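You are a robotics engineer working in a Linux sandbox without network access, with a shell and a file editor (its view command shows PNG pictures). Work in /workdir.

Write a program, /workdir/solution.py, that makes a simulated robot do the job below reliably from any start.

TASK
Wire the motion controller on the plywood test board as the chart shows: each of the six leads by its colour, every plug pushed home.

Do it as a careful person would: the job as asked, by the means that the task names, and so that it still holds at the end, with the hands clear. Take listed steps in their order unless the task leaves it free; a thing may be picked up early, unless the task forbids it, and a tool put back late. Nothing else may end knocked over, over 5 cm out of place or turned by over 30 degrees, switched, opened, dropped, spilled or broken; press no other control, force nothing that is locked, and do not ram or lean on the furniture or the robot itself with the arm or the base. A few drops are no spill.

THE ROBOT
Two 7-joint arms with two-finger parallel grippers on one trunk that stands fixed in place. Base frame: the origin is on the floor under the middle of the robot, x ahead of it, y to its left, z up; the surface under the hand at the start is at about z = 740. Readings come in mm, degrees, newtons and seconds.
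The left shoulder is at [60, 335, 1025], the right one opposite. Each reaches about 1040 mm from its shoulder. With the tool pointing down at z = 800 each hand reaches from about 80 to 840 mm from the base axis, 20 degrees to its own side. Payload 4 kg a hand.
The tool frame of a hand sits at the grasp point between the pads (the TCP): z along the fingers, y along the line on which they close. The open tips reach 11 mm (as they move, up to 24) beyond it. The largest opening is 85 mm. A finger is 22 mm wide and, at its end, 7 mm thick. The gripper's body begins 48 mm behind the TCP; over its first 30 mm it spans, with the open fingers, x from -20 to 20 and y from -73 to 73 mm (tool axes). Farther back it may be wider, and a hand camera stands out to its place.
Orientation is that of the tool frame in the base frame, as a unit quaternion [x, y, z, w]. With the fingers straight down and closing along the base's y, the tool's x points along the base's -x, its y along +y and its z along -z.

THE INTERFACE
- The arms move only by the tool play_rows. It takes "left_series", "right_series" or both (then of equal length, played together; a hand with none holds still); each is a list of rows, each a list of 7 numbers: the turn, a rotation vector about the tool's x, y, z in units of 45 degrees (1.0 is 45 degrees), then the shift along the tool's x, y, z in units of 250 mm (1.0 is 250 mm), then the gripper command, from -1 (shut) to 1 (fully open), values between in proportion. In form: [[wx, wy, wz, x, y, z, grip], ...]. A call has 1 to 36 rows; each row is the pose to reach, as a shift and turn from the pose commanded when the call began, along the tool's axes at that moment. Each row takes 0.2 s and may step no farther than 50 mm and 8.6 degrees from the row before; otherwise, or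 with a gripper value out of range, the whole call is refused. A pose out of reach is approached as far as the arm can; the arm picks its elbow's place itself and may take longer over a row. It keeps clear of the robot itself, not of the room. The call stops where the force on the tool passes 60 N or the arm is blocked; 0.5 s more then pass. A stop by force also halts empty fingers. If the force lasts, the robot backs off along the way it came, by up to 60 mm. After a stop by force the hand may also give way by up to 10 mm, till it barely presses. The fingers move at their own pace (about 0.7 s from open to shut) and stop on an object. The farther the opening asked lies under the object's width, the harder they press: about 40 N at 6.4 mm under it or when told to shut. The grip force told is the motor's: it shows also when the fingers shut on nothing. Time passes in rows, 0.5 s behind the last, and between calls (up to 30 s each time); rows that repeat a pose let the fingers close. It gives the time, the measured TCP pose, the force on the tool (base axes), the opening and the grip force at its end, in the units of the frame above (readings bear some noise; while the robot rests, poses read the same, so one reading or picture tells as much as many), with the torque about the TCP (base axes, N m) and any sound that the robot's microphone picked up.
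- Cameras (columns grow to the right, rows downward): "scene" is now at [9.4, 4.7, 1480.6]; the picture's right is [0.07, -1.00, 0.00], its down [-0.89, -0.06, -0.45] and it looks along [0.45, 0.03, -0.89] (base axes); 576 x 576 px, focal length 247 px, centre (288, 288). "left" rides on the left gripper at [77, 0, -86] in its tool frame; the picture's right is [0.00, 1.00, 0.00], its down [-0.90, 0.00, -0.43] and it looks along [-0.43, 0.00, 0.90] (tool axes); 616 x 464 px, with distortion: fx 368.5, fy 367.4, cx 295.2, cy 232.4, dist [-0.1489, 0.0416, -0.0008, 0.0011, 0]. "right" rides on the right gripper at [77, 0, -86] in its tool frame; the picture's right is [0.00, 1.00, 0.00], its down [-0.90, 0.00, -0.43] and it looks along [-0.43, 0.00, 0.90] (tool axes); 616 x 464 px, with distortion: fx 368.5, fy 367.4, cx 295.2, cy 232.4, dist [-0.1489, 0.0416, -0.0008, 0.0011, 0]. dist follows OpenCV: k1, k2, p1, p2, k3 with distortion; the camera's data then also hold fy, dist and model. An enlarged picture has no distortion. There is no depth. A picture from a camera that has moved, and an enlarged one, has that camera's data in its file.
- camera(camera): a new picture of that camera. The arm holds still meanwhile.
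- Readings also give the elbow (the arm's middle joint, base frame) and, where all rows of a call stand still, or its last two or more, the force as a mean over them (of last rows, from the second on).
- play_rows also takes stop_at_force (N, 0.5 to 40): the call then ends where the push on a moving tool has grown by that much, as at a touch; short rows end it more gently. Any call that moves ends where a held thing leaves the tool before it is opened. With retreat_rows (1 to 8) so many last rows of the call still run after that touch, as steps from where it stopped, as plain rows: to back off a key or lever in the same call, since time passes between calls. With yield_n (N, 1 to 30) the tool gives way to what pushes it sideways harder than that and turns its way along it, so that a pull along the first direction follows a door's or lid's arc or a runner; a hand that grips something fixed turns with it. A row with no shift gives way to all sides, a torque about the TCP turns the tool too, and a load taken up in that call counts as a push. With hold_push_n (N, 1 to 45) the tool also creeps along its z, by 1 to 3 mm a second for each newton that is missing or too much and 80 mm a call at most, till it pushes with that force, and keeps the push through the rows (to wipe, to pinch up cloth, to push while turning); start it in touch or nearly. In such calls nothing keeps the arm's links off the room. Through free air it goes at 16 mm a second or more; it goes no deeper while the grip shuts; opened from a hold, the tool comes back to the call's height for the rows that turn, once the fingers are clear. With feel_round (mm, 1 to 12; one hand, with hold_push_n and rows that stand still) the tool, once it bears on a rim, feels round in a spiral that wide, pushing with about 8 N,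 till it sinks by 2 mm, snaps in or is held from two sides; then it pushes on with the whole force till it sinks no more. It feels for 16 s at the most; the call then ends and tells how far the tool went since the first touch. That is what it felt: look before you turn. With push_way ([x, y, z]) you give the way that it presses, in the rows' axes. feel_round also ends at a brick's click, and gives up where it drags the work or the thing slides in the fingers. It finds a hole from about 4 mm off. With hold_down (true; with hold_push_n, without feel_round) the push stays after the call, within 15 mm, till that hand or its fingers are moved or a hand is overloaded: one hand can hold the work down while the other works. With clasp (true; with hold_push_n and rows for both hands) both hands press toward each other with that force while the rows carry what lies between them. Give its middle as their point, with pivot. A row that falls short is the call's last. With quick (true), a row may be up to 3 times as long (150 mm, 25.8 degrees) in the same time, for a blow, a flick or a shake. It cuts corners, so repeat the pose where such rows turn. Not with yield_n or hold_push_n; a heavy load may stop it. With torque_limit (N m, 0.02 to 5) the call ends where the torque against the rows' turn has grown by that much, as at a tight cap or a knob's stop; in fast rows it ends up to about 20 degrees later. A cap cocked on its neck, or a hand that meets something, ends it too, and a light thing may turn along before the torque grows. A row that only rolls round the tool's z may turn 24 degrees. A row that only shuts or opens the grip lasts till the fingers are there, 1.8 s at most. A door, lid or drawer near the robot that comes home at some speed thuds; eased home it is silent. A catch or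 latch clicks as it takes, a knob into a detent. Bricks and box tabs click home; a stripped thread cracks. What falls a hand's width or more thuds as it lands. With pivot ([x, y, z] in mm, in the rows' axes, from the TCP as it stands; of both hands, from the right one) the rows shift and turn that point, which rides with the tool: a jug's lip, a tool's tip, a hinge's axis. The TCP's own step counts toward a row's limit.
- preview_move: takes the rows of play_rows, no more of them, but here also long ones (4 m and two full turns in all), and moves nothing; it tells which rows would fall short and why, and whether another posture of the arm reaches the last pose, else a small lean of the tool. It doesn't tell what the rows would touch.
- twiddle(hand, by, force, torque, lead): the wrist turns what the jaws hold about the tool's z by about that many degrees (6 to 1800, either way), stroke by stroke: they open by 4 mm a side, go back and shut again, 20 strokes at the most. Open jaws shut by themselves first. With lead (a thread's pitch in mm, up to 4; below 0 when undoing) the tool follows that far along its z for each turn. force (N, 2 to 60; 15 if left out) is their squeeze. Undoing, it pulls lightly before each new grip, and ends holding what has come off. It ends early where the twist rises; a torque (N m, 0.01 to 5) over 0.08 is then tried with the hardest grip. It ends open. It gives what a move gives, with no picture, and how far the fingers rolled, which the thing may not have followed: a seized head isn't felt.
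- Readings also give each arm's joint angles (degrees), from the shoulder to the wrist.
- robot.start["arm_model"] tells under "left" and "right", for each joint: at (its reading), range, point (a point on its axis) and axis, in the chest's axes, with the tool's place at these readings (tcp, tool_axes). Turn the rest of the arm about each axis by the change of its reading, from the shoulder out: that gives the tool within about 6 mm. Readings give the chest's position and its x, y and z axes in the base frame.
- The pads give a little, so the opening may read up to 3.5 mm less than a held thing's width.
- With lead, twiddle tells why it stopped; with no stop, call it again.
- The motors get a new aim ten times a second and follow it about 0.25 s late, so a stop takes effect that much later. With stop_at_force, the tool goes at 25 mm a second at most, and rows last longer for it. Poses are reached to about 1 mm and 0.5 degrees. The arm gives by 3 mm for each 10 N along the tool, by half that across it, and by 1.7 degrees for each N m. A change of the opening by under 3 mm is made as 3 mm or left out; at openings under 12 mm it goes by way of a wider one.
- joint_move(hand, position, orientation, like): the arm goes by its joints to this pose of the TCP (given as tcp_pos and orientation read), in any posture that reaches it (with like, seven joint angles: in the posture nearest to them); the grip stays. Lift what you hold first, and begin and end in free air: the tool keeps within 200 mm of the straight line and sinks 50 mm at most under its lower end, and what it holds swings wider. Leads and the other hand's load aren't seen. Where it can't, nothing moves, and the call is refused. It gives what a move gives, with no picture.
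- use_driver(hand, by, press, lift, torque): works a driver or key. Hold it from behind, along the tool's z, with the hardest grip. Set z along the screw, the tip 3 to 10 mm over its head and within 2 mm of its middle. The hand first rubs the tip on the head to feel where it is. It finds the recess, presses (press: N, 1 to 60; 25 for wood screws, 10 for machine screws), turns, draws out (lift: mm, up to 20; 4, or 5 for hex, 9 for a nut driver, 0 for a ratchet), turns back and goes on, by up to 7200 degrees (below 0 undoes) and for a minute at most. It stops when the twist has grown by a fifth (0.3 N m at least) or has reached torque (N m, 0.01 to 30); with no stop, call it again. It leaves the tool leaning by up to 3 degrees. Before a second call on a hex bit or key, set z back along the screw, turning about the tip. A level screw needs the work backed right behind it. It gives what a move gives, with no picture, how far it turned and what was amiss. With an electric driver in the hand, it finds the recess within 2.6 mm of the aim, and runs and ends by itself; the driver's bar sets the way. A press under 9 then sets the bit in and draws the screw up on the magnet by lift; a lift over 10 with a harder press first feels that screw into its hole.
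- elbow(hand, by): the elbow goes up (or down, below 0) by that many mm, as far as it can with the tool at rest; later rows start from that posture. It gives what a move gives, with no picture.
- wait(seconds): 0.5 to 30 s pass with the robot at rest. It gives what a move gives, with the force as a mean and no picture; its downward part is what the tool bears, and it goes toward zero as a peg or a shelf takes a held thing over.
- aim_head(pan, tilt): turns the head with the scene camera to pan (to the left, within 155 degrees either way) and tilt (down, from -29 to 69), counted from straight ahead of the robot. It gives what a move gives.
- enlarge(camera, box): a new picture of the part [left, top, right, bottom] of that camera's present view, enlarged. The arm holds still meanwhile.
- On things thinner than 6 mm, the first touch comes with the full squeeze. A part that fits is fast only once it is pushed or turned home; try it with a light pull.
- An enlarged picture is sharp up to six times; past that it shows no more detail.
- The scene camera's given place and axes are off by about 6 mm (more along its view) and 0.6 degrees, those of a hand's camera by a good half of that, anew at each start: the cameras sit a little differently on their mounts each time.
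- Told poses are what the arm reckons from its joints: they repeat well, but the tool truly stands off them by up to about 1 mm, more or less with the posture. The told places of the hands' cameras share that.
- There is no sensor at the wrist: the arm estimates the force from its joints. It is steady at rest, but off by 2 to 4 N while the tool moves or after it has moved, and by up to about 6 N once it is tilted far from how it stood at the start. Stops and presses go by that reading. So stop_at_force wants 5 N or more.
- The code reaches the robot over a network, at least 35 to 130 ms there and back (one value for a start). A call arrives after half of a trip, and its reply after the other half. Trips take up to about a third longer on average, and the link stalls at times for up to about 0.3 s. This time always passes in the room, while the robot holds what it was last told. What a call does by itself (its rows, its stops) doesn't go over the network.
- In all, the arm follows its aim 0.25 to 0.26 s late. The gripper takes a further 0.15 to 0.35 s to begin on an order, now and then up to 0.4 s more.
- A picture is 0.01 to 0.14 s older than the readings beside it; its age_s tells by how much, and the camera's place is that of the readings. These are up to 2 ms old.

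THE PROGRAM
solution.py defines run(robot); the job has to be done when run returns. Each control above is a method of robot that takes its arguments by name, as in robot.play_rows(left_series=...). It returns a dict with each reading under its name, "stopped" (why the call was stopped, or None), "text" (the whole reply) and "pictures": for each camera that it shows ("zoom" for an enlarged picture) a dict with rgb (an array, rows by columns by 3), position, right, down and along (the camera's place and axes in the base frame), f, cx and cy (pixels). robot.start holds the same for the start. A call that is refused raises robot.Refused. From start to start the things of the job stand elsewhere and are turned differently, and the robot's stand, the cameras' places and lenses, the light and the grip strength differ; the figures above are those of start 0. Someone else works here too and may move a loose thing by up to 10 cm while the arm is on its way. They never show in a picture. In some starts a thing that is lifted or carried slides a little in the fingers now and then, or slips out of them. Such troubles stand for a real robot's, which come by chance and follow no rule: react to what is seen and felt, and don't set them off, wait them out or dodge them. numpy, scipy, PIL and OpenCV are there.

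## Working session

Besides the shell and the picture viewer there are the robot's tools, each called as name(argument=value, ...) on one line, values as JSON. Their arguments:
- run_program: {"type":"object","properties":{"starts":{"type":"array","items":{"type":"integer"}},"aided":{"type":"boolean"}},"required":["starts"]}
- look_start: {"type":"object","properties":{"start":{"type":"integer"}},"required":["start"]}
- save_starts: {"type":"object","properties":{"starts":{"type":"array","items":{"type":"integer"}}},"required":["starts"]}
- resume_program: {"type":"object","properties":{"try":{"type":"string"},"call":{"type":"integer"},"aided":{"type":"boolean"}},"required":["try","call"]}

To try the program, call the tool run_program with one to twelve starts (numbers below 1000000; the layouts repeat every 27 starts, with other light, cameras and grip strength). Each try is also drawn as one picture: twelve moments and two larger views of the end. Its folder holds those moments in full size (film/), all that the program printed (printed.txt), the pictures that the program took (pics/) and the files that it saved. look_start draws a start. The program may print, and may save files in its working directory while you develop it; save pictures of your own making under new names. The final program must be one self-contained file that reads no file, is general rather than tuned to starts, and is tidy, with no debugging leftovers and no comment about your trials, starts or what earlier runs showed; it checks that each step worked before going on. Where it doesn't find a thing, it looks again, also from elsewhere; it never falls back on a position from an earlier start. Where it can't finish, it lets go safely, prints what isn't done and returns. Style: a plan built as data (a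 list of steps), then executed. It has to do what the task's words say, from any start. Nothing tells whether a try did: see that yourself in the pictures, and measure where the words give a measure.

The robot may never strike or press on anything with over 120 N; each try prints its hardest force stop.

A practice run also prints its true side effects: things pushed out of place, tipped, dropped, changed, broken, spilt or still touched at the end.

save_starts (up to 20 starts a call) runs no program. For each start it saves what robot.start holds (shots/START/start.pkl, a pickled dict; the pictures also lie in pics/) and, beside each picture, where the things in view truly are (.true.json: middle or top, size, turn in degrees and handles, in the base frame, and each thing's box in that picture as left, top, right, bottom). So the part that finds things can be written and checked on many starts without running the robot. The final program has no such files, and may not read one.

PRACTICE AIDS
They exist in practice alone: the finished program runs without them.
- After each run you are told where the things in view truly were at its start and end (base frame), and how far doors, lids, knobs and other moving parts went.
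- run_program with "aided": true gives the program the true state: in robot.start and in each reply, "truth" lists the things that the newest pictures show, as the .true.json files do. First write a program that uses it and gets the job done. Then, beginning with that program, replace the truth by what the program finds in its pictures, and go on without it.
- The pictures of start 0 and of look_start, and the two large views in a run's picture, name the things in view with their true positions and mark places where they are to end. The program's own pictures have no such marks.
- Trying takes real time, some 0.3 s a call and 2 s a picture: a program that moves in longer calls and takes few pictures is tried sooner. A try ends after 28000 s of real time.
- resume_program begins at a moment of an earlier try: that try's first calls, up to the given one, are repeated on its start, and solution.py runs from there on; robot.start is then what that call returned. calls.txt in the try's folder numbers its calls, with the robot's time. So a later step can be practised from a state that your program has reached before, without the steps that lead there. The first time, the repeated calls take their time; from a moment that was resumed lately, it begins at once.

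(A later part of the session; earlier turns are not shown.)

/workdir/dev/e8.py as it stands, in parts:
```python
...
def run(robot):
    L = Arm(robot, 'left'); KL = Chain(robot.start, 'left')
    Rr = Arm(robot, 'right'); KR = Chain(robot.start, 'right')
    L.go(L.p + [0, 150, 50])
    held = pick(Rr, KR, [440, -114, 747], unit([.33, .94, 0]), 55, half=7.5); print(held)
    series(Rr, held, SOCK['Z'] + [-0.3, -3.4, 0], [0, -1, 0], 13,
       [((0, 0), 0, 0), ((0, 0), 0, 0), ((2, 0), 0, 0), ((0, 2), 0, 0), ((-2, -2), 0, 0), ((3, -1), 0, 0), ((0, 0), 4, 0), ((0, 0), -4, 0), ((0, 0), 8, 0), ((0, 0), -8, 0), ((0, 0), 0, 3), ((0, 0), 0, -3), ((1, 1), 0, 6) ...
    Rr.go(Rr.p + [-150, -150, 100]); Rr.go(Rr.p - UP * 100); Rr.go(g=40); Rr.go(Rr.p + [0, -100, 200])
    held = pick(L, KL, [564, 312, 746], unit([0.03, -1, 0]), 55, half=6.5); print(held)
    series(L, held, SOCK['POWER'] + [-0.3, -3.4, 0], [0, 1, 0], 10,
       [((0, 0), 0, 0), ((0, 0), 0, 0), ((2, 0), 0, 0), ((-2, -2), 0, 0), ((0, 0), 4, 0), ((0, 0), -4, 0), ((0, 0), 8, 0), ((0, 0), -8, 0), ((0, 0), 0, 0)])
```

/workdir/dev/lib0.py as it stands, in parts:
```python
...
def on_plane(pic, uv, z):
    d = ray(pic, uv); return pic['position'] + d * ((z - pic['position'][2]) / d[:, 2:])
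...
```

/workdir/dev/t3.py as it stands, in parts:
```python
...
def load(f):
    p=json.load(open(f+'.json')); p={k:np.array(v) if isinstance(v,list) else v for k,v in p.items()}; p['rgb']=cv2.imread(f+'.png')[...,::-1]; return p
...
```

View /workdir/out/a.png

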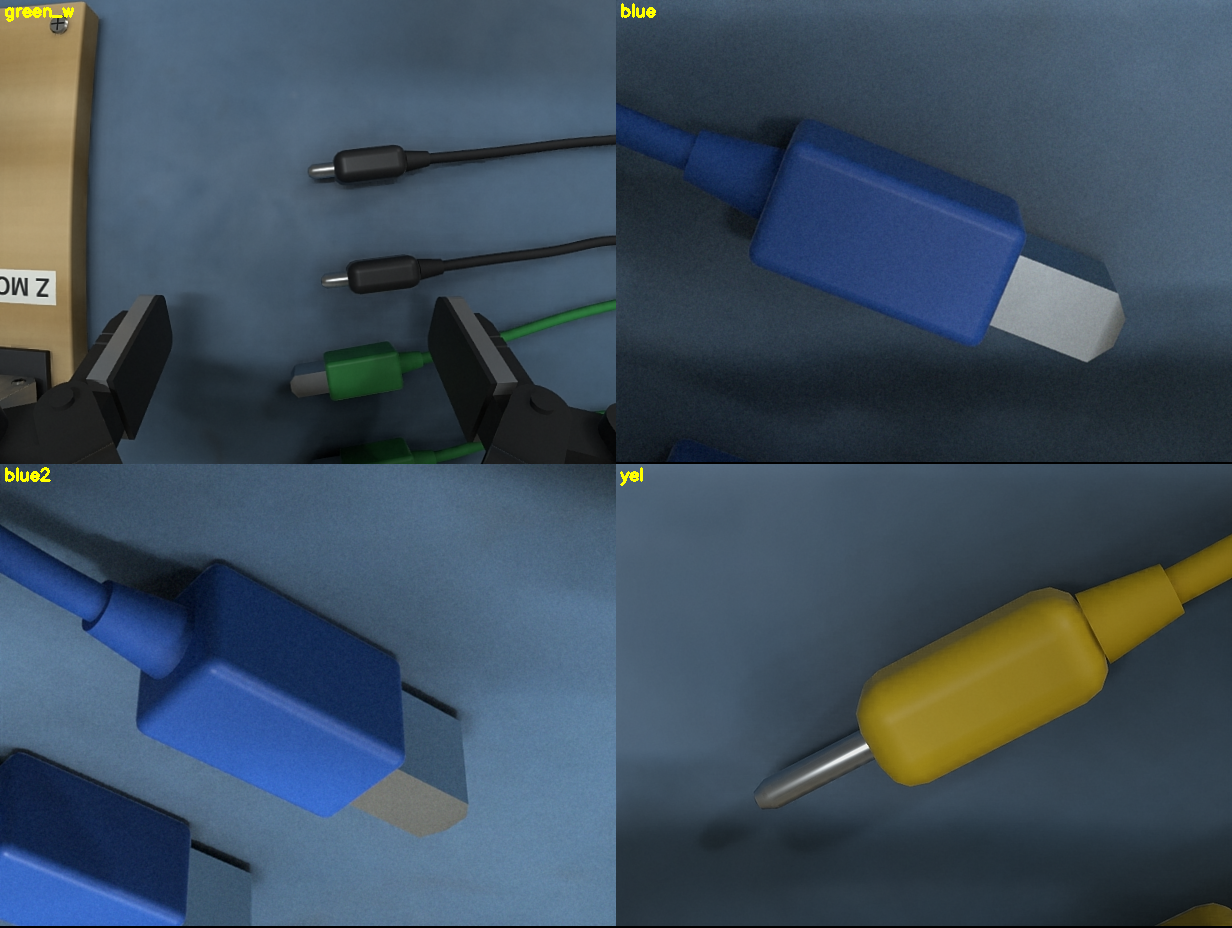

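```bash
cd /workdir; python3 - <<'EOF'
import pickle,numpy as np,cv2,sys,json
sys.path.insert(0,'dev')
from lib0 import *
pic=pickle.load(open('runs/003_start0/green_w.pkl','rb'))
for uv in [(335,166),(403,161),(348,277),(417,271),(327,374),(401,366)]:
    print(on_plane(pic,uv,748))
im=cv2.resize(pic['rgb'][120:320,280:480,::-1],None,fx=4,fy=4,interpolation=cv2.INTER_CUBIC); cv2.imwrite('out/a.png',im)
EOF
```

```text
[[579.21793725 305.1029836  748.        ]]
[[577.06936156 330.72894062 748.        ]]
[[620.52546957 309.93361662 748.        ]]
[[618.38130238 335.85997987 748.        ]]
[[657.37465305 302.4316908  748.        ]]
[[654.56557018 330.42936145 748.        ]]
```

View /workdir/out/a.png

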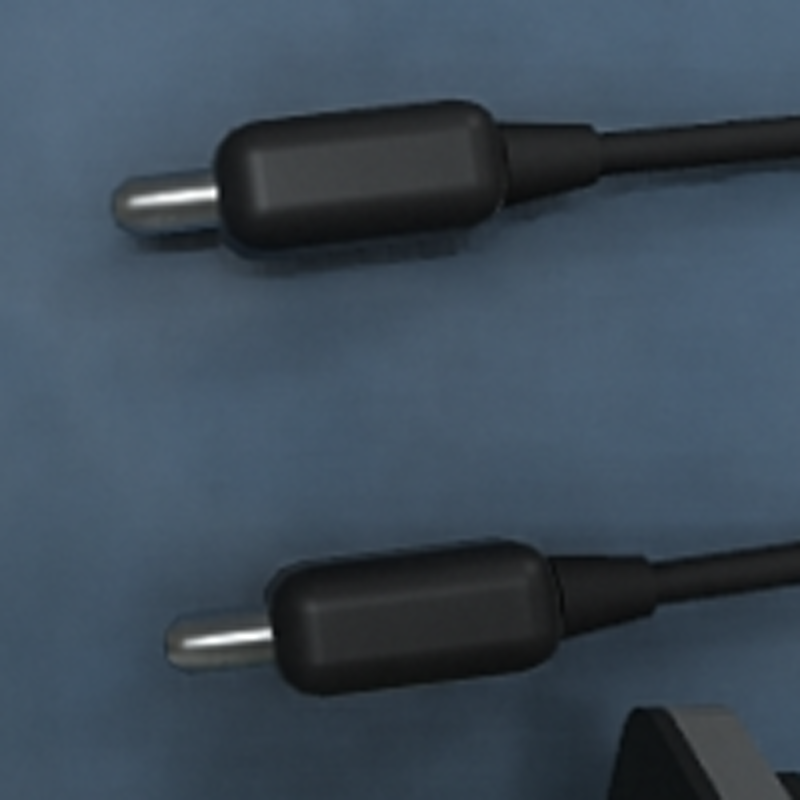

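```bash
cd /workdir; sed -i 's/\[564, 312, 746\], unit(\[0.03, -1, 0\])/[576.3, 311.8, 746], unit([0.08, -1, 0])/' dev/e8.py; cat dev/lib0.py dev/kin.py dev/util.py dev/e8.py > solution.py
```

```text
(no output)
```

run_program(starts=[0,27], aided=true)

```text
start 0: the program ran to its end; ended at 549 s after 221 calls; force stops 0; side effects: cw power plug in is still touched; picture: runs/010_start0/film.png
truly, at the start (base frame, mm): red lead middle [602.0, -369.0, 743.0]; red plug middle [575.0, -267.0, 747.0], turned -83.0 degrees; red plug middle [615.0, -264.0, 747.0], turned -76.0 degrees; green lead middle [656.0, 414.0, 743.0]; green plug middle [654.0, 309.0, 747.0], turned -74.0 degrees; green plug middle [694.0, 317.0, 747.0], turned -72.0 degrees; blue lead middle [420.0, -217.0, 743.0]; blue plug middle [440.0, -114.0, 747.0], turned -109.0 degrees; blue plug middle [477.0, -129.0, 747.0], turned -102.0 degrees; yellow lead middle [407.0, 255.0, 743.0]; yellow plug middle [439.0, 154.0, 746.0], turned -57.0 degrees; yellow plug middle [474.0, 173.0, 746.0], turned -48.0 degrees; white lead middle [687.0, -325.0, 743.0]; white plug middle [692.0, -220.0, 746.0], turned -103.0 degrees; white plug middle [731.0, -230.0, 746.0], turned -87.0 degrees; black lead middle [586.0, 416.0, 743.0]
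truly, at the end (base frame, mm): red lead middle [602.0, -369.0, 743.0]; red plug middle [575.0, -267.0, 747.0], turned -83.0 degrees; red plug middle [615.0, -264.0, 747.0], turned -76.0 degrees; green lead middle [656.0, 414.0, 743.0]; green plug middle [654.0, 309.0, 747.0], turned -74.0 degrees; green plug middle [694.0, 317.0, 747.0], turned -72.0 degrees; blue lead middle [337.0, -123.0, 745.0]; blue plug middle [433.0, -118.0, 751.0], turned -142.0 degrees; blue plug middle [438.0, -94.0, 747.0], turned 166.0 degrees; yellow lead middle [407.0, 255.0, 743.0]; yellow plug middle [439.0, 154.0, 746.0], turned -57.0 degrees; yellow plug middle [474.0, 173.0, 746.0], turned -48.0 degrees; white lead middle [687.0, -325.0, 743.0]; white plug middle [692.0, -220.0, 746.0], turned -103.0 degrees; white plug middle [731.0, -230.0, 746.0], turned -87.0 degrees; black lead middle [503.0, 14.0, 812.0]
] turned [-1.   0.1 -0.4] depth 7.6 F [-3.6, 6.0, 19.8] T [-0.42, -0.05, 0.11]  ['heard: snap']
      pull [11.4, 2.2, -5.2, -9.9]
off (0, 0) pitch 0 roll 0 dt 16.8 moved [ 1.5 -0.3 -0.5] depth 6.4 F [-1.8, 3.0, 5.8] w 12.0  ['the left tool went since the first touch: [1.4, -0.3, -0.4]']
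      rock dt 7.8 moved [ 0.1  0.3 -0.5] turned [-1.  -0.  -0.3] depth 6.9 F [-7.3, 4.9, 20.0] T [-0.45, -0.47, 0.12]  []
      pull [11.8, 3.3, -5.6, -10.0]
off (2, 0) pitch 0 roll 0 dt 16.8 moved [-0.3 -0.7 -0.2] depth 6.5 F [5.3, 11.0, 8.7] w 12.0  ['the left tool went since the first touch: [-0.1, -0.6, 0.1]']
      rock dt 7.9 moved [ 0.  -1.1 -0.3] turned [-0.7 -0.2 -0.2] depth 6.8 F [2.7, 14.0, 20.6] T [-0.08, -0.26, -0.04]  []
      pull [11.5, 2.9, -5.4, -11.9]
off (-2, -2) pitch 0 roll 0 dt 7.5 moved [ 3.8  3.4 -3.2] depth 8.9 F [-3.2, -1.3, 0.0] w 12.0 nd): it sank and bears again, or is ['the left tool went since the first touch: [3.8, 3.5, -3.1]']
      rock dt 7.8 moved [ 0.2  0.  -0.4] turned [-0.7 -0.1 -0.3] depth 9.3 F [-9.0, 7.2, 20.0] T [-0.36, -0.13, 0.06]  []
      pull [10.7, 2.3, -8.4, 0.1]
off (0, 0) pitch 4 roll 0 dt 16.8 moved [ 0.3 -1.   0.2] depth 0.8 F [1.9, -1.8, 3.0] w 12.0  ['the left tool went since the first touch: [0.3, -0.9, 0.5]']
      rock dt 7.8 moved [-0.3  0.7 -2.7] turned [-0.7 -0.1  0. ] depth 3.5 F [-3.5, 6.6, 19.7] T [-0.44, 0.01, -0.18]  []
      pull [10.9, 2.5, -3.0, -1.0]
off (0, 0) pitch -4 roll 0 dt 5.5 moved [ 2.7  0.6 -8.7] depth 6.6 F [-2.5, -0.6, 1.7] w 12.0 nd): it sank and bears again, or is ['the left tool went since the first touch: [2.8, 0.7, -8.4]', 'heard: snap']
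base [-0.4 -1.6  0. ]
      pull [-7.3, -2.5, -2.0, -1.8]
off (0, 0) pitch 8 roll 0 dt 17.4 moved [ 0.6 -1.3 -3.1] depth 1.4 F [-0.1, 0.9, 7.7] w 12.0  ['the left tool went since the first touch: [-0.7, 0.2, -0.4]']
      rock dt 7.6 moved [-0.2  0.5 -2. ] turned [-0.5 -0.5  0. ] depth 3.4 F [-3.9, 4.8, 18.9] T [-0.05, -0.27, -0.02]  []
      pull [10.1, 1.6, -5.5, -1.5]
off (0, 0) pitch -8 roll 0 dt 5.0 moved [ 2.5  0.5 -8.8] depth 6.7 F [-2.8, -0.7, 0.6] w 12.0 nd): it sank and bears again, or is ['the left tool went since the first touch: [2.7, 0.3, -8.6]', 'heard: snap']
      pull [-8.0, -2.0, -1.4, -1.9]
off (0, 0) pitch 0 roll 0 dt 4.1 moved [ -0.1   0.9 -10.3] depth 8.5 F [-4.6, -1.5, 1.7] w 12.0 nd): it sank and bears again, or is ['the left tool went since the first touch: [0.3, 2.1, -7.6]', 'heard: snap']
      pull [-7.3, -0.6, -1.4, -1.2]

start 27: the program ran to its end; ended at 466 s after 207 calls; force stops 0; side effects: cw power plug in is still touched; picture: runs/010_start27/film.png
truly, at the start (base frame, mm): red lead middle [602.0, -369.0, 743.0]; red plug middle [575.0, -267.0, 747.0], turned -83.0 degrees; red plug middle [615.0, -264.0, 747.0], turned -76.0 degrees; green lead middle [656.0, 414.0, 743.0]; green plug middle [654.0, 309.0, 747.0], turned -74.0 degrees; green plug middle [694.0, 316.0, 747.0], turned -72.0 degrees; blue lead middle [420.0, -217.0, 743.0]; blue plug middle [440.0, -114.0, 747.0], turned -109.0 degrees; blue plug middle [477.0, -129.0, 747.0], turned -102.0 degrees; yellow lead middle [407.0, 255.0, 743.0]; yellow plug middle [439.0, 154.0, 746.0], turned -57.0 degrees; yellow plug middle [474.0, 173.0, 746.0], turned -48.0 degrees; white lead middle [687.0, -325.0, 743.0]; white plug middle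 [692.0, -220.0, 746.0], turned -103.0 degrees; white plug middle [731.0, -230.0, 746.0], turned -87.0 degrees; black lead middle [586.0, 416.0, 743.0]
truly, at the end (base frame, mm): red lead middle [602.0, -369.0, 743.0]; red plug middle [575.0, -267.0, 747.0], turned -83.0 degrees; red plug middle [615.0, -264.0, 747.0], turned -76.0 degrees; green lead middle [656.0, 414.0, 743.0]; green plug middle [654.0, 309.0, 747.0], turned -104.0 degrees; green plug middle [694.0, 316.0, 747.0], turned -72.0 degrees; blue lead middle [322.0, -26.0, 744.0]; blue plug middle [393.0, -81.0, 748.0], turned 111.0 degrees; blue plug middle [420.0, -59.0, 747.0], turned 167.0 degrees; yellow lead middle [407.0, 255.0, 743.0]; yellow plug middle [439.0, 154.0, 746.0], turned -57.0 degrees; yellow plug middle [474.0, 173.0, 746.0], turned -48.0 degrees; white lead middle [687.0, -325.0, 743.0]; white plug middle [692.0, -220.0, 746.0], turned -103.0 degrees; white plug middle [731.0, -230.0, 746.0], turned -87.0 degrees; black lead middle [491.0, -144.0, 853.0]
0.3, 4.8] w 11.9 nd): it sank and bears again, or is ['the left tool went since the first touch: [0.8, 0.6, -7.9]', 'heard: snap']
base [ 1.1 -0.1  0. ]
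      pull [-3.9, 1.7, 1.1, 1.2]
off (0, 0) pitch 0 roll 0 dt 3.6 moved [ 0.   0.5 -9.4] depth 7.3 F [1.3, -1.2, 4.1] w 11.9 nd): it sank and bears again, or is ['the left tool went since the first touch: [-0.2, 0.7, -7.8]', 'heard: snap']
      pull [-4.7, 1.4, 1.0, 0.6]
off (2, 0) pitch 0 roll 0 dt 3.5 moved [-1.4  0.5 -9.5] depth 7.6 F [0.7, -0.4, 4.0] w 11.9 nd): it sank and bears again, or is ['the left tool went since the first touch: [-1.2, 0.4, -9.5]', 'heard: snap']
      pull [-4.0, 1.9, 0.7, 0.8]
off (-2, -2) pitch 0 roll 0 dt 3.7 moved [  0.1   1.5 -10.2] depth 8.0 F [3.3, -0.3, 5.8] w 11.9 nd): it sank and bears again, or is ['the left tool went since the first touch: [0.1, 1.5, -8.0]', 'heard: snap']
      pull [-3.4, 2.6, 0.7, 0.8]
off (0, 0) pitch 4 roll 0 dt 4.2 moved [ -0.1   1.  -10. ] depth 8.2 F [1.7, 0.8, 2.8] w 11.9 nd): it sank and bears again, or is ['the left tool went since the first touch: [0.4, 1.9, -7.5]', 'heard: snap']
      pull [-5.4, 1.8, 0.4, 0.2]
off (0, 0) pitch -4 roll 0 dt 11.0 moved [ 0.3  1.  -6. ] depth 4.0 F [1.1, -1.8, 2.9] w 11.9 nd): it sank and bears again, or is ['the left tool went since the first touch: [0.1, 1.1, -4.7]']
      rock dt 7.7 moved [-0.1 -1.6 -4.8] turned [-0.7  0.  -0.4] depth 8.8 F [-4.6, 2.1, 19.6] T [0.0, 0.0, -0.13]  ['heard: snap']
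      pull [12.1, 3.5, -5.1, 3.4]
off (0, 0) pitch 8 roll 0 dt 8.5 moved [ 0.9 -0.8  1.3] depth 0.6 F [0.8, 0.8, 3.6] w 11.9 nd): it sank and bears again, or is ['the left tool went since the first touch: [0.9, -0.8, 1.2]']
      rock dt 7.6 moved [ 0.1 -0.9 -2. ] turned [-0.6  0.2 -0.3] depth 2.6 F [-4.8, 3.3, 19.1] T [-0.01, 0.18, 0.15]  []
      pull [12.1, 4.1, 1.3, 0.9]
off (0, 0) pitch -8 roll 0 dt 16.9 moved [ 1.3 -0.9 -0.8] depth 4.0 F [3.6, 0.9, 5.2] w 11.9  ['the left tool went since the first touch: [1.3, -1.1, -0.9]']
      rock dt 7.6 moved [-0.6 -0.1 -4.7] turned [-0.9 -0.6  0.2] depth 8.7 F [-0.6, 5.3, 19.7] T [0.1, 0.06, 0.12]  ['heard: snap']
      pull [11.2, 3.1, -5.5, 3.4]
off (0, 0) pitch 0 roll 0 dt 16.8 moved [ 2. -1.  0.] depth 3.5 F [5.8, 0.8, 9.4] w 11.9  ['the left tool went since the first touch: [1.8, -0.9, 0.1]']
      rock dt 7.6 moved [-0.1  0.5 -5.4] turned [-0.5  0.2 -0. ] depth 8.9 F [2.4, 8.3, 19.2] T [-0.34, 0.07, 0.26]  ['heard: snap']
      pull [11.9, 2.9, -5.6, -10.0]
```

```bash
cd /workdir; for s in 0 27; do cat runs/010_start$s/printed.txt | cut -c1-250; done
```

```text
   like [  28.2   56.5   52.2  137.2 -100.    95.5  172. ]
jm t 9.6 p [ 434.  -131.5  834. ] err [ 0.  -0.3 -0.1] F [-4.5, -2.0, -0.9] w 31.9 0.1 None []
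touch t 12.2 p [ 434.  -131.4  762.3] err [ 0.  -0.2  2.2] F [-4.4, -3.0, 4.2] w 31.9 0.2 None []
shut t 14.4 p [ 433.8 -131.4  763.3] err [-0.2  0.   0. ] F [-5.0, -1.7, 0.1] w 14.0 40.0 None []
(array([ 2. , -0.1, 31.6]), array([[ 0.6,  0. ,  0.8],
       [-0. , -1. ,  0. ],
       [ 0.8, -0. , -0.6]]))
off (0, 0) pitch 0 roll 0 dt 3.2 moved [  0.5  -0.7 -12.3] depth 10.3 F [-1.5, -1.4, 0.7] w 14.0 and): it sank and bears again, or i ['the right tool went since the first touch: [0.7, -1.3, -9.4]', 'heard: snap']
base [ 0.4 -0.6  0. ]
      pull [-7.4, -2.2, -2.5, -2.9]
off (0, 0) pitch 0 roll 0 dt 3.4 moved [  0.2  -0.1 -11.7] depth 10.3 F [-3.8, -1.9, -0.5] w 14.0 and): it sank and bears again, or i ['the right tool went since the first touch: [0.8, -0.2, -9.4]', 'heard: snap']
      pull [-9.2, -1.3, -3.1, -2.9]
off (2, 0) pitch 0 roll 0 dt 4.4 moved [ -1.8   0.  -13. ] depth 10.5 F [-2.3, -0.7, 2.0] w 14.0 and): it sank and bears again, or i ['the right tool went since the first touch: [-1.8, 0.2, -12.6', 'heard: snap']
      pull [-6.5, -1.3, -2.5, -3.3]
off (0, 2) pitch 0 roll 0 dt 3.4 moved [  0.3  -1.3 -12. ] depth 10.5 F [-2.1, -1.0, 2.1] w 14.0 and): it sank and bears again, or i ['the right tool went since the first touch: [0.2, -0.9, -9.3]', 'heard: snap']
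      pull [-5.9, -1.4, -3.1, -2.7]
off (-2, -2) pitch 0 roll 0 dt 7.0 moved [ 0.6  2.4 -9.3] depth 6.6 F [-2.7, -0.7, -1.7] w 14.0 and): it sank and bears again, or i ['the right tool went since the first touch: [0.7, 2.6, -9.2]']
      rock dt 7.6 moved [ 0.7  0.7 -4.8] turned [ 1.  -0.   0.1] depth 11.4 F [-9.2, -4.5, 18.3] T [0.31, -0.16, -0.16]  ['heard: snap']
      pull [9.4, 0.4, -7.4, 0.5]
off (3, -1) pitch 0 roll 0 dt 16.8 moved [-0.6 -0.1 -0.7] depth 5.6 F [-4.2, 1.2, 6.3] w 14.0  ['the right tool went since the first touch: [-0.6, -0.3, -1.0']
      rock dt 7.6 moved [ 0.  -0.3 -5. ] turned [ 0.7 -0.4  0.1] depth 10.6 F [-8.1, -0.5, 20.0] T [0.21, -0.09, -0.17]  ['heard: snap']
      pull [11.4, 4.6, -4.5, -12.5]
off (0, 0) pitch 4 roll 0 dt 16.8 moved [ 0.1  1.9 -0.9] depth 5.4 F [0.4, 0.8, 5.9] w 14.0  ['the right tool went since the first touch: [0.0, 1.9, -0.8]']
      rock dt 7.6 moved [ 0.1 -0.6 -4.6] turned [ 1.1 -0.   0.1] depth 10.0 F [-5.4, -4.6, 20.8] T [0.43, -0.03, -0.23]  []
      pull [12.0, 3.3, -5.7, -10.7]
off (0, 0) pitch -4 roll 0 dt 16.8 moved [ 1.9  0.4 -0.8] depth 5.7 F [-6.2, 12.6, 5.6] w 14.0  ['the right tool went since the first touch: [2.1, 0.7, -0.7]']
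      rock dt 7.6 moved [ 0.2 -4.3 -5.8] turned [-0.3 -0.3 -0.2] depth 11.5 F [-12.7, 4.3, 17.9] T [0.44, 0.04, -0.17]  []
      pull [9.1, 0.5, -7.2, -14.6]
off (0, 0) pitch 8 roll 0 dt 8.0 moved [-0.9  1.2  0.7] depth 8.2 F [-2.3, 0.0, -2.0] w 14.0 and): it sank and bears again, or i ['the right tool went since the first touch: [-0.9, 1.2, 0.7]']
      rock dt 7.6 moved [ 0.2  2.1 -3.2] turned [ 1.1 -0.2  0.3] depth 11.4 F [-8.0, -2.7, 19.3] T [0.28, 0.21, -0.28]  []
      pull [10.3, 2.4, -6.5, -0.3]
off (0, 0) pitch -8 roll 0 dt 16.8 moved [ 0.  -0.2 -1. ] depth 7.4 F [-4.7, -1.5, 9.2] w 14.0  ['the right tool went since the first touch: [-0.3, -0.2, -0.9']
      rock dt 7.6 moved [-0.1 -0.6 -5.3] turned [ 0.3 -0.1  0.2] depth 12.7 F [-6.4, -5.4, 17.8] T [0.34, -0.05, 0.08]  ['heard: snap']
      pull [9.5, 2.4, -6.5, -6.0]
off (0, 0) pitch 0 roll 3 dt 13.4 moved [-1.2 -1.1 -3.2] depth 6.8 F [0.2, -0.6, -1.2] w 14.0 and): it sank and bears again, or i ['the right tool went since the first touch: [-1.0, -1.3, -3.5']
      rock dt 7.6 moved [ 0.6  1.6 -7.3] turned [0.3 0.2 0.6] depth 14.1 F [-8.1, -3.2, 19.9] T [-0.03, 0.2, -0.38]  ['heard: snap']
      pull [11.0, 1.9, -7.0, -6.2]
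off (0, 0) pitch 0 roll -3 dt 7.6 moved [0.9 1.1 0.3] depth 3.2 F [-3.3, -1.4, -1.6] w 14.0 and): it sank and bears again, or i ['the right tool went since the first touch: [1.0, 1.1, 0.3]']
      rock dt 7.6 moved [  0.4   0.1 -10.5] turned [ 0.9 -0.1  0.1] depth 13.7 F [-9.1, -6.0, 18.9] T [0.25, -0.24, -0.06]  ['heard: snap']
      pull [10.0, 1.8, -7.1, -6.4]
off (1, 1) pitch 0 roll 6 dt 16.8 moved [-2.7  0.1 -4.7] depth 7.9 F [-7.1, -7.4, 8.7] w 14.0  ['the right tool went since the first touch: [-2.7, 0.1, -4.7]']
      rock dt 7.7 moved [ 0.6 -0.1 -5.7] turned [0.1 0.3 0.1] depth 13.6 F [-11.6, -8.2, 19.3] T [-0.28, 0.27, -0.03]  ['heard: snap']
      pull [10.4, 1.5, -9.0, -1.0]
off (0, 0) pitch 0 roll 0 dt 5.2 moved [ -2.9  -2.1 -12. ] depth 13.7 F [-1.7, -0.7, 1.5] w 14.0 and): it sank and bears again, or i ['the right tool went since the first touch: [-2.5, -2.1, -12.', 'heard: snap']
      pull [-7.2, 0.7, -1.6, -4.2]
   like [-26.6  57.2   1.   82.9 -51.8  76.7 142.8]
jm t 326.4 p [574.4 329.8 833.9] err [-0.4 -0.2 -0.2] F [-1.8, 0.6, 0.9] w 31.6 0.0 None []
touch t 329.0 p [575.2 330.  762.4] err [ 0.4 -0.   2.3] F [-5.7, -0.6, 3.8] w 31.9 0.5 None []
shut t 331.4 p [575.  329.5 763.2] err [-0.2 -0.5 -0.2] F [-5.2, -0.4, 0.1] w 12.0 40.0 None []
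(array([ 0.8,  0.1, 31.5]), array([[ 0.6, -0. ,  0.8],
       [ 0. , -1. , -0. ],
       [ 0.8,  0. , -0.6]]))
off (0, 0) pitch 0 roll 0 dt 17.4 moved [ 0.3  0.8 -5.4] depth 2.7 F [-0.9, 1.0, 6.5] w 12.0  ['the left tool went since the first touch: [0.1, 0.3, -3.2]']
      rock dt 7.8 moved [ 0.  -0.4 -4.9] turned [-1.   0.1 -0.4] depth 7.6 F [-3.6, 6.0, 19.8] T [-0.42, -0.05, 0.11]  ['heard: snap']
      pull [11.4, 2.2, -5.2, -9.9]
off (0, 0) pitch 0 roll 0 dt 16.8 moved [ 1.5 -0.3 -0.5] depth 6.4 F [-1.8, 3.0, 5.8] w 12.0  ['the left tool went since the first touch: [1.4, -0.3, -0.4]']
      rock dt 7.8 moved [ 0.1  0.3 -0.5] turned [-1.  -0.  -0.3] depth 6.9 F [-7.3, 4.9, 20.0] T [-0.45, -0.47, 0.12]  []
      pull [11.8, 3.3, -5.6, -10.0]
off (2, 0) pitch 0 roll 0 dt 16.8 moved [-0.3 -0.7 -0.2] depth 6.5 F [5.3, 11.0, 8.7] w 12.0  ['the left tool went since the first touch: [-0.1, -0.6, 0.1]']
      rock dt 7.9 moved [ 0.  -1.1 -0.3] turned [-0.7 -0.2 -0.2] depth 6.8 F [2.7, 14.0, 20.6] T [-0.08, -0.26, -0.04]  []
      pull [11.5, 2.9, -5.4, -11.9]
off (-2, -2) pitch 0 roll 0 dt 7.5 moved [ 3.8  3.4 -3.2] depth 8.9 F [-3.2, -1.3, 0.0] w 12.0 nd): it sank and bears again, or is ['the left tool went since the first touch: [3.8, 3.5, -3.1]']
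      rock dt 7.8 moved [ 0.2  0.  -0.4] turned [-0.7 -0.1 -0.3] depth 9.3 F [-9.0, 7.2, 20.0] T [-0.36, -0.13, 0.06]  []
      pull [10.7, 2.3, -8.4, 0.1]
off (0, 0) pitch 4 roll 0 dt 16.8 moved [ 0.3 -1.   0.2] depth 0.8 F [1.9, -1.8, 3.0] w 12.0  ['the left tool went since the first touch: [0.3, -0.9, 0.5]']
      rock dt 7.8 moved [-0.3  0.7 -2.7] turned [-0.7 -0.1  0. ] depth 3.5 F [-3.5, 6.6, 19.7] T [-0.44, 0.01, -0.18]  []
      pull [10.9, 2.5, -3.0, -1.0]
off (0, 0) pitch -4 roll 0 dt 5.5 moved [ 2.7  0.6 -8.7] depth 6.6 F [-2.5, -0.6, 1.7] w 12.0 nd): it sank and bears again, or is ['the left tool went since the first touch: [2.8, 0.7, -8.4]', 'heard: snap']
base [-0.4 -1.6  0. ]
      pull [-7.3, -2.5, -2.0, -1.8]
off (0, 0) pitch 8 roll 0 dt 17.4 moved [ 0.6 -1.3 -3.1] depth 1.4 F [-0.1, 0.9, 7.7] w 12.0  ['the left tool went since the first touch: [-0.7, 0.2, -0.4]']
      rock dt 7.6 moved [-0.2  0.5 -2. ] turned [-0.5 -0.5  0. ] depth 3.4 F [-3.9, 4.8, 18.9] T [-0.05, -0.27, -0.02]  []
      pull [10.1, 1.6, -5.5, -1.5]
off (0, 0) pitch -8 roll 0 dt 5.0 moved [ 2.5  0.5 -8.8] depth 6.7 F [-2.8, -0.7, 0.6] w 12.0 nd): it sank and bears again, or is ['the left tool went since the first touch: [2.7, 0.3, -8.6]', 'heard: snap']
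      pull [-8.0, -2.0, -1.4, -1.9]
off (0, 0) pitch 0 roll 0 dt 4.1 moved [ -0.1   0.9 -10.3] depth 8.5 F [-4.6, -1.5, 1.7] w 12.0 nd): it sank and bears again, or is ['the left tool went since the first touch: [0.3, 2.1, -7.6]', 'heard: snap']
      pull [-7.3, -0.6, -1.4, -1.2]
   like [  28.4   56.8   52.5  137.2 -100.    95.8  172. ]
jm t 10.8 p [ 433.5 -131.1  833.6] err [-0.5  0.1 -0.5] F [-0.4, -1.6, -1.0] w 31.5 0.1 None []
touch t 13.5 p [ 433.6 -131.4  762.2] err [-0.4 -0.2  2.1] F [-1.0, -1.2, 4.2] w 31.5 1.1 None []
shut t 15.8 p [ 433.5 -131.7  763.3] err [-0.1 -0.3  0.1] F [0.0, -0.3, 0.1] w 14.0 24.9 None []
(array([ 2.1, -0. , 32. ]), array([[ 0.6, -0. ,  0.8],
       [-0. , -1. , -0. ],
       [ 0.8, -0. , -0.6]]))
off (0, 0) pitch 0 roll 0 dt 3.6 moved [ -0.2   0.  -12.7] depth 10.7 F [-1.5, 0.0, 0.3] w 14.0 and): it sank and bears again, or i ['the right tool went since the first touch: [0.3, -0.5, -9.9]', 'heard: snap']
base [0.2 0.4 0. ]
      pull [-8.2, -0.3, -1.8, -2.3]
off (0, 0) pitch 0 roll 0 dt 3.4 moved [ -0.5  -0.1 -12.3] depth 10.8 F [-0.1, -1.0, -1.1] w 14.0 and): it sank and bears again, or i ['the right tool went since the first touch: [0.3, -1.0, -9.5]', 'heard: snap']
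      pull [-8.6, -1.9, -1.2, -1.9]
off (2, 0) pitch 0 roll 0 dt 6.3 moved [ -1.7  -0.4 -12.7] depth 11.2 F [-0.3, -0.8, 1.1] w 14.0 and): it sank and bears again, or i ['the right tool went since the first touch: [-1.7, -0.6, -12.', 'heard: snap']
      pull [-7.5, -0.1, -0.5, -1.0]
off (0, 2) pitch 0 roll 0 dt 3.5 moved [ -0.3  -1.6 -13. ] depth 11.2 F [-0.7, 0.5, 0.5] w 14.0 and): it sank and bears again, or i ['the right tool went since the first touch: [0.1, -1.2, -9.7]', 'heard: snap']
      pull [-7.8, -1.9, -1.9, -1.1]
off (-2, -2) pitch 0 roll 0 dt 7.9 moved [  0.5   2.8 -14. ] depth 11.8 F [1.1, 0.3, 0.3] w 14.0 and): it sank and bears again, or i ['the right tool went since the first touch: [0.5, 2.7, -13.9]', 'heard: snap']
      pull [-7.9, -1.3, -1.3, -1.5]
off (3, -1) pitch 0 roll 0 dt 8.0 moved [ -4.3   1.8 -14.3] depth 12.1 F [-0.3, -0.2, -1.7] w 14.0 and): it sank and bears again, or i ['the right tool went since the first touch: [-4.3, 2.3, -14.0', 'heard: snap']
      pull [-9.6, -1.9, -2.4, -2.8]
off (0, 0) pitch 4 roll 0 dt 7.7 moved [ -1.4   2.9 -14.1] depth 12.2 F [-1.0, -1.3, 0.7] w 14.0 and): it sank and bears again, or i ['the right tool went since the first touch: [-1.4, 3.1, -13.8', 'heard: snap']
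      pull [-7.4, -1.8, -2.8, -2.3]
off (0, 0) pitch -4 roll 0 dt 8.5 moved [-0.1  3.1 -7.4] depth 5.4 F [-1.5, -2.5, -2.4] w 14.0 and): it sank and bears again, or i ['the right tool went since the first touch: [-0.2, 2.4, -5.8]']
      rock dt 7.6 moved [ 0.  -2.  -8.2] turned [ 0.5 -0.2  0. ] depth 13.6 F [-7.5, -9.1, 18.1] T [0.24, 0.31, -0.11]  ['heard: snap']
      pull [9.4, 2.3, -7.4, 0.2]
off (0, 0) pitch 8 roll 0 dt 3.4 moved [-1.6 -0.7 -6.9] depth 7.3 F [1.0, -0.5, -0.2] w 14.0 and): it sank and bears again, or i ['the right tool went since the first touch: [-1.7, -0.6, -6.8']
      rock dt 7.6 moved [ 0.2  2.9 -4.9] turned [ 0.9 -0.   0.3] depth 12.2 F [-6.9, -2.5, 19.9] T [0.42, 0.43, -0.14]  ['heard: snap']
      pull [11.0, 2.1, -7.1, -12.4]
off (0, 0) pitch -8 roll 0 dt 16.8 moved [0.4 1.7 0. ] depth 6.4 F [3.2, 2.0, 4.6] w 14.0  ['the right tool went since the first touch: [0.4, 1.9, 0.0]']
      rock dt 7.6 moved [ 0.6 -1.7 -4. ] turned [ 0.3  0.3 -0.1] depth 10.4 F [-3.0, -3.7, 19.3] T [0.2, -0.17, -0.17]  []
      pull [10.5, 2.3, -6.0, -13.5]
off (0, 0) pitch 0 roll 3 dt 8.8 moved [ 1.7  0.4 -2.2] depth 7.0 F [-0.9, -0.2, 2.3] w 14.0 and): it sank and bears again, or i ['the right tool went since the first touch: [1.7, 0.5, -2.3]']
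      rock dt 7.7 moved [ 0.4  0.8 -7.4] turned [0.2 0.3 0. ] depth 14.4 F [-6.6, -4.8, 20.4] T [-0.03, 0.37, -0.34]  []
      pull [11.3, 2.9, -5.9, -1.1]
off (0, 0) pitch 0 roll -3 dt 9.5 moved [-1.6  3.3 -2.7] depth 7.4 F [-1.3, -1.7, -0.5] w 14.0 and): it sank and bears again, or i ['the right tool went since the first touch: [-1.6, 3.3, -2.8]']
      rock dt 7.6 moved [ 0.4 -0.2 -6.6] turned [ 0.6 -0.1  0.5] depth 14.0 F [-3.7, -5.6, 20.2] T [-0.08, 0.39, 0.13]  []
      pull [11.1, 2.2, -6.8, -2.2]
off (1, 1) pitch 0 roll 6 dt 12.5 moved [-2.5  3.9 -2.9] depth 8.1 F [-0.5, -1.1, 0.3] w 14.0 and): it sank and bears again, or i ['the right tool went since the first touch: [-2.4, 4.0, -2.9]']
      rock dt 7.6 moved [-0.1  2.7 -3.5] turned [0.9 0.2 0.1] depth 11.6 F [-7.0, -0.4, 20.0] T [0.03, 0.2, -0.2]  []
      pull [9.8, 1.0, -6.3, 0.2]
off (0, 0) pitch 0 roll 0 dt 16.9 moved [-3.4  5.  -2. ] depth 8.3 F [-1.6, -2.7, 6.0] w 14.0  ['the right tool went since the first touch: [-3.5, 4.8, -1.8]']
      rock dt 7.6 moved [ 1.4  4.5 -3.2] turned [ 0.5 -0.6  0.3] depth 11.5 F [-0.6, 2.1, 18.6] T [0.21, -0.08, -0.23]  []
      pull [11.0, 3.4, 0.0, -0.2]
   like [-30.2  57.5  -5.3  82.8 -47.6  73.6 140.2]
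jm t 292.4 p [575.1 330.2 833.5] err [ 0.3  0.2 -0.6] F [0.5, 0.0, 3.7] w 32.5 0.0 None []
touch t 295.2 p [574.9 330.  762.5] err [ 0.1 -0.   2.4] F [0.8, 0.7, 9.0] w 32.9 0.4 None []
shut t 297.6 p [575.  330.2 764. ] err [0.1 0.2 0.5] F [2.3, 0.5, 4.7] w 11.9 25.5 None []
(array([ 0.6, -0. , 32.4]), array([[ 0.6, -0. ,  0.8],
       [-0. , -1. , -0. ],
       [ 0.8, -0. , -0.6]]))
off (0, 0) pitch 0 roll 0 dt 3.5 moved [ 1.1  0.8 -9.9] depth 7.2 F [1.6, 0.3, 4.8] w 11.9 nd): it sank and bears again, or is ['the left tool went since the first touch: [0.8, 0.6, -7.9]', 'heard: snap']
base [ 1.1 -0.1  0. ]
      pull [-3.9, 1.7, 1.1, 1.2]
off (0, 0) pitch 0 roll 0 dt 3.6 moved [ 0.   0.5 -9.4] depth 7.3 F [1.3, -1.2, 4.1] w 11.9 nd): it sank and bears again, or is ['the left tool went since the first touch: [-0.2, 0.7, -7.8]', 'heard: snap']
      pull [-4.7, 1.4, 1.0, 0.6]
off (2, 0) pitch 0 roll 0 dt 3.5 moved [-1.4  0.5 -9.5] depth 7.6 F [0.7, -0.4, 4.0] w 11.9 nd): it sank and bears again, or is ['the left tool went since the first touch: [-1.2, 0.4, -9.5]', 'heard: snap']
      pull [-4.0, 1.9, 0.7, 0.8]
off (-2, -2) pitch 0 roll 0 dt 3.7 moved [  0.1   1.5 -10.2] depth 8.0 F [3.3, -0.3, 5.8] w 11.9 nd): it sank and bears again, or is ['the left tool went since the first touch: [0.1, 1.5, -8.0]', 'heard: snap']
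      pull [-3.4, 2.6, 0.7, 0.8]
off (0, 0) pitch 4 roll 0 dt 4.2 moved [ -0.1   1.  -10. ] depth 8.2 F [1.7, 0.8, 2.8] w 11.9 nd): it sank and bears again, or is ['the left tool went since the first touch: [0.4, 1.9, -7.5]', 'heard: snap']
      pull [-5.4, 1.8, 0.4, 0.2]
off (0, 0) pitch -4 roll 0 dt 11.0 moved [ 0.3  1.  -6. ] depth 4.0 F [1.1, -1.8, 2.9] w 11.9 nd): it sank and bears again, or is ['the left tool went since the first touch: [0.1, 1.1, -4.7]']
      rock dt 7.7 moved [-0.1 -1.6 -4.8] turned [-0.7  0.  -0.4] depth 8.8 F [-4.6, 2.1, 19.6] T [0.0, 0.0, -0.13]  ['heard: snap']
      pull [12.1, 3.5, -5.1, 3.4]
off (0, 0) pitch 8 roll 0 dt 8.5 moved [ 0.9 -0.8  1.3] depth 0.6 F [0.8, 0.8, 3.6] w 11.9 nd): it sank and bears again, or is ['the left tool went since the first touch: [0.9, -0.8, 1.2]']
      rock dt 7.6 moved [ 0.1 -0.9 -2. ] turned [-0.6  0.2 -0.3] depth 2.6 F [-4.8, 3.3, 19.1] T [-0.01, 0.18, 0.15]  []
      pull [12.1, 4.1, 1.3, 0.9]
off (0, 0) pitch -8 roll 0 dt 16.9 moved [ 1.3 -0.9 -0.8] depth 4.0 F [3.6, 0.9, 5.2] w 11.9  ['the left tool went since the first touch: [1.3, -1.1, -0.9]']
      rock dt 7.6 moved [-0.6 -0.1 -4.7] turned [-0.9 -0.6  0.2] depth 8.7 F [-0.6, 5.3, 19.7] T [0.1, 0.06, 0.12]  ['heard: snap']
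      pull [11.2, 3.1, -5.5, 3.4]
off (0, 0) pitch 0 roll 0 dt 16.8 moved [ 2. -1.  0.] depth 3.5 F [5.8, 0.8, 9.4] w 11.9  ['the left tool went since the first touch: [1.8, -0.9, 0.1]']
      rock dt 7.6 moved [-0.1  0.5 -5.4] turned [-0.5  0.2 -0. ] depth 8.9 F [2.4, 8.3, 19.2] T [-0.34, 0.07, 0.26]  ['heard: snap']
      pull [11.9, 2.9, -5.6, -10.0]
```

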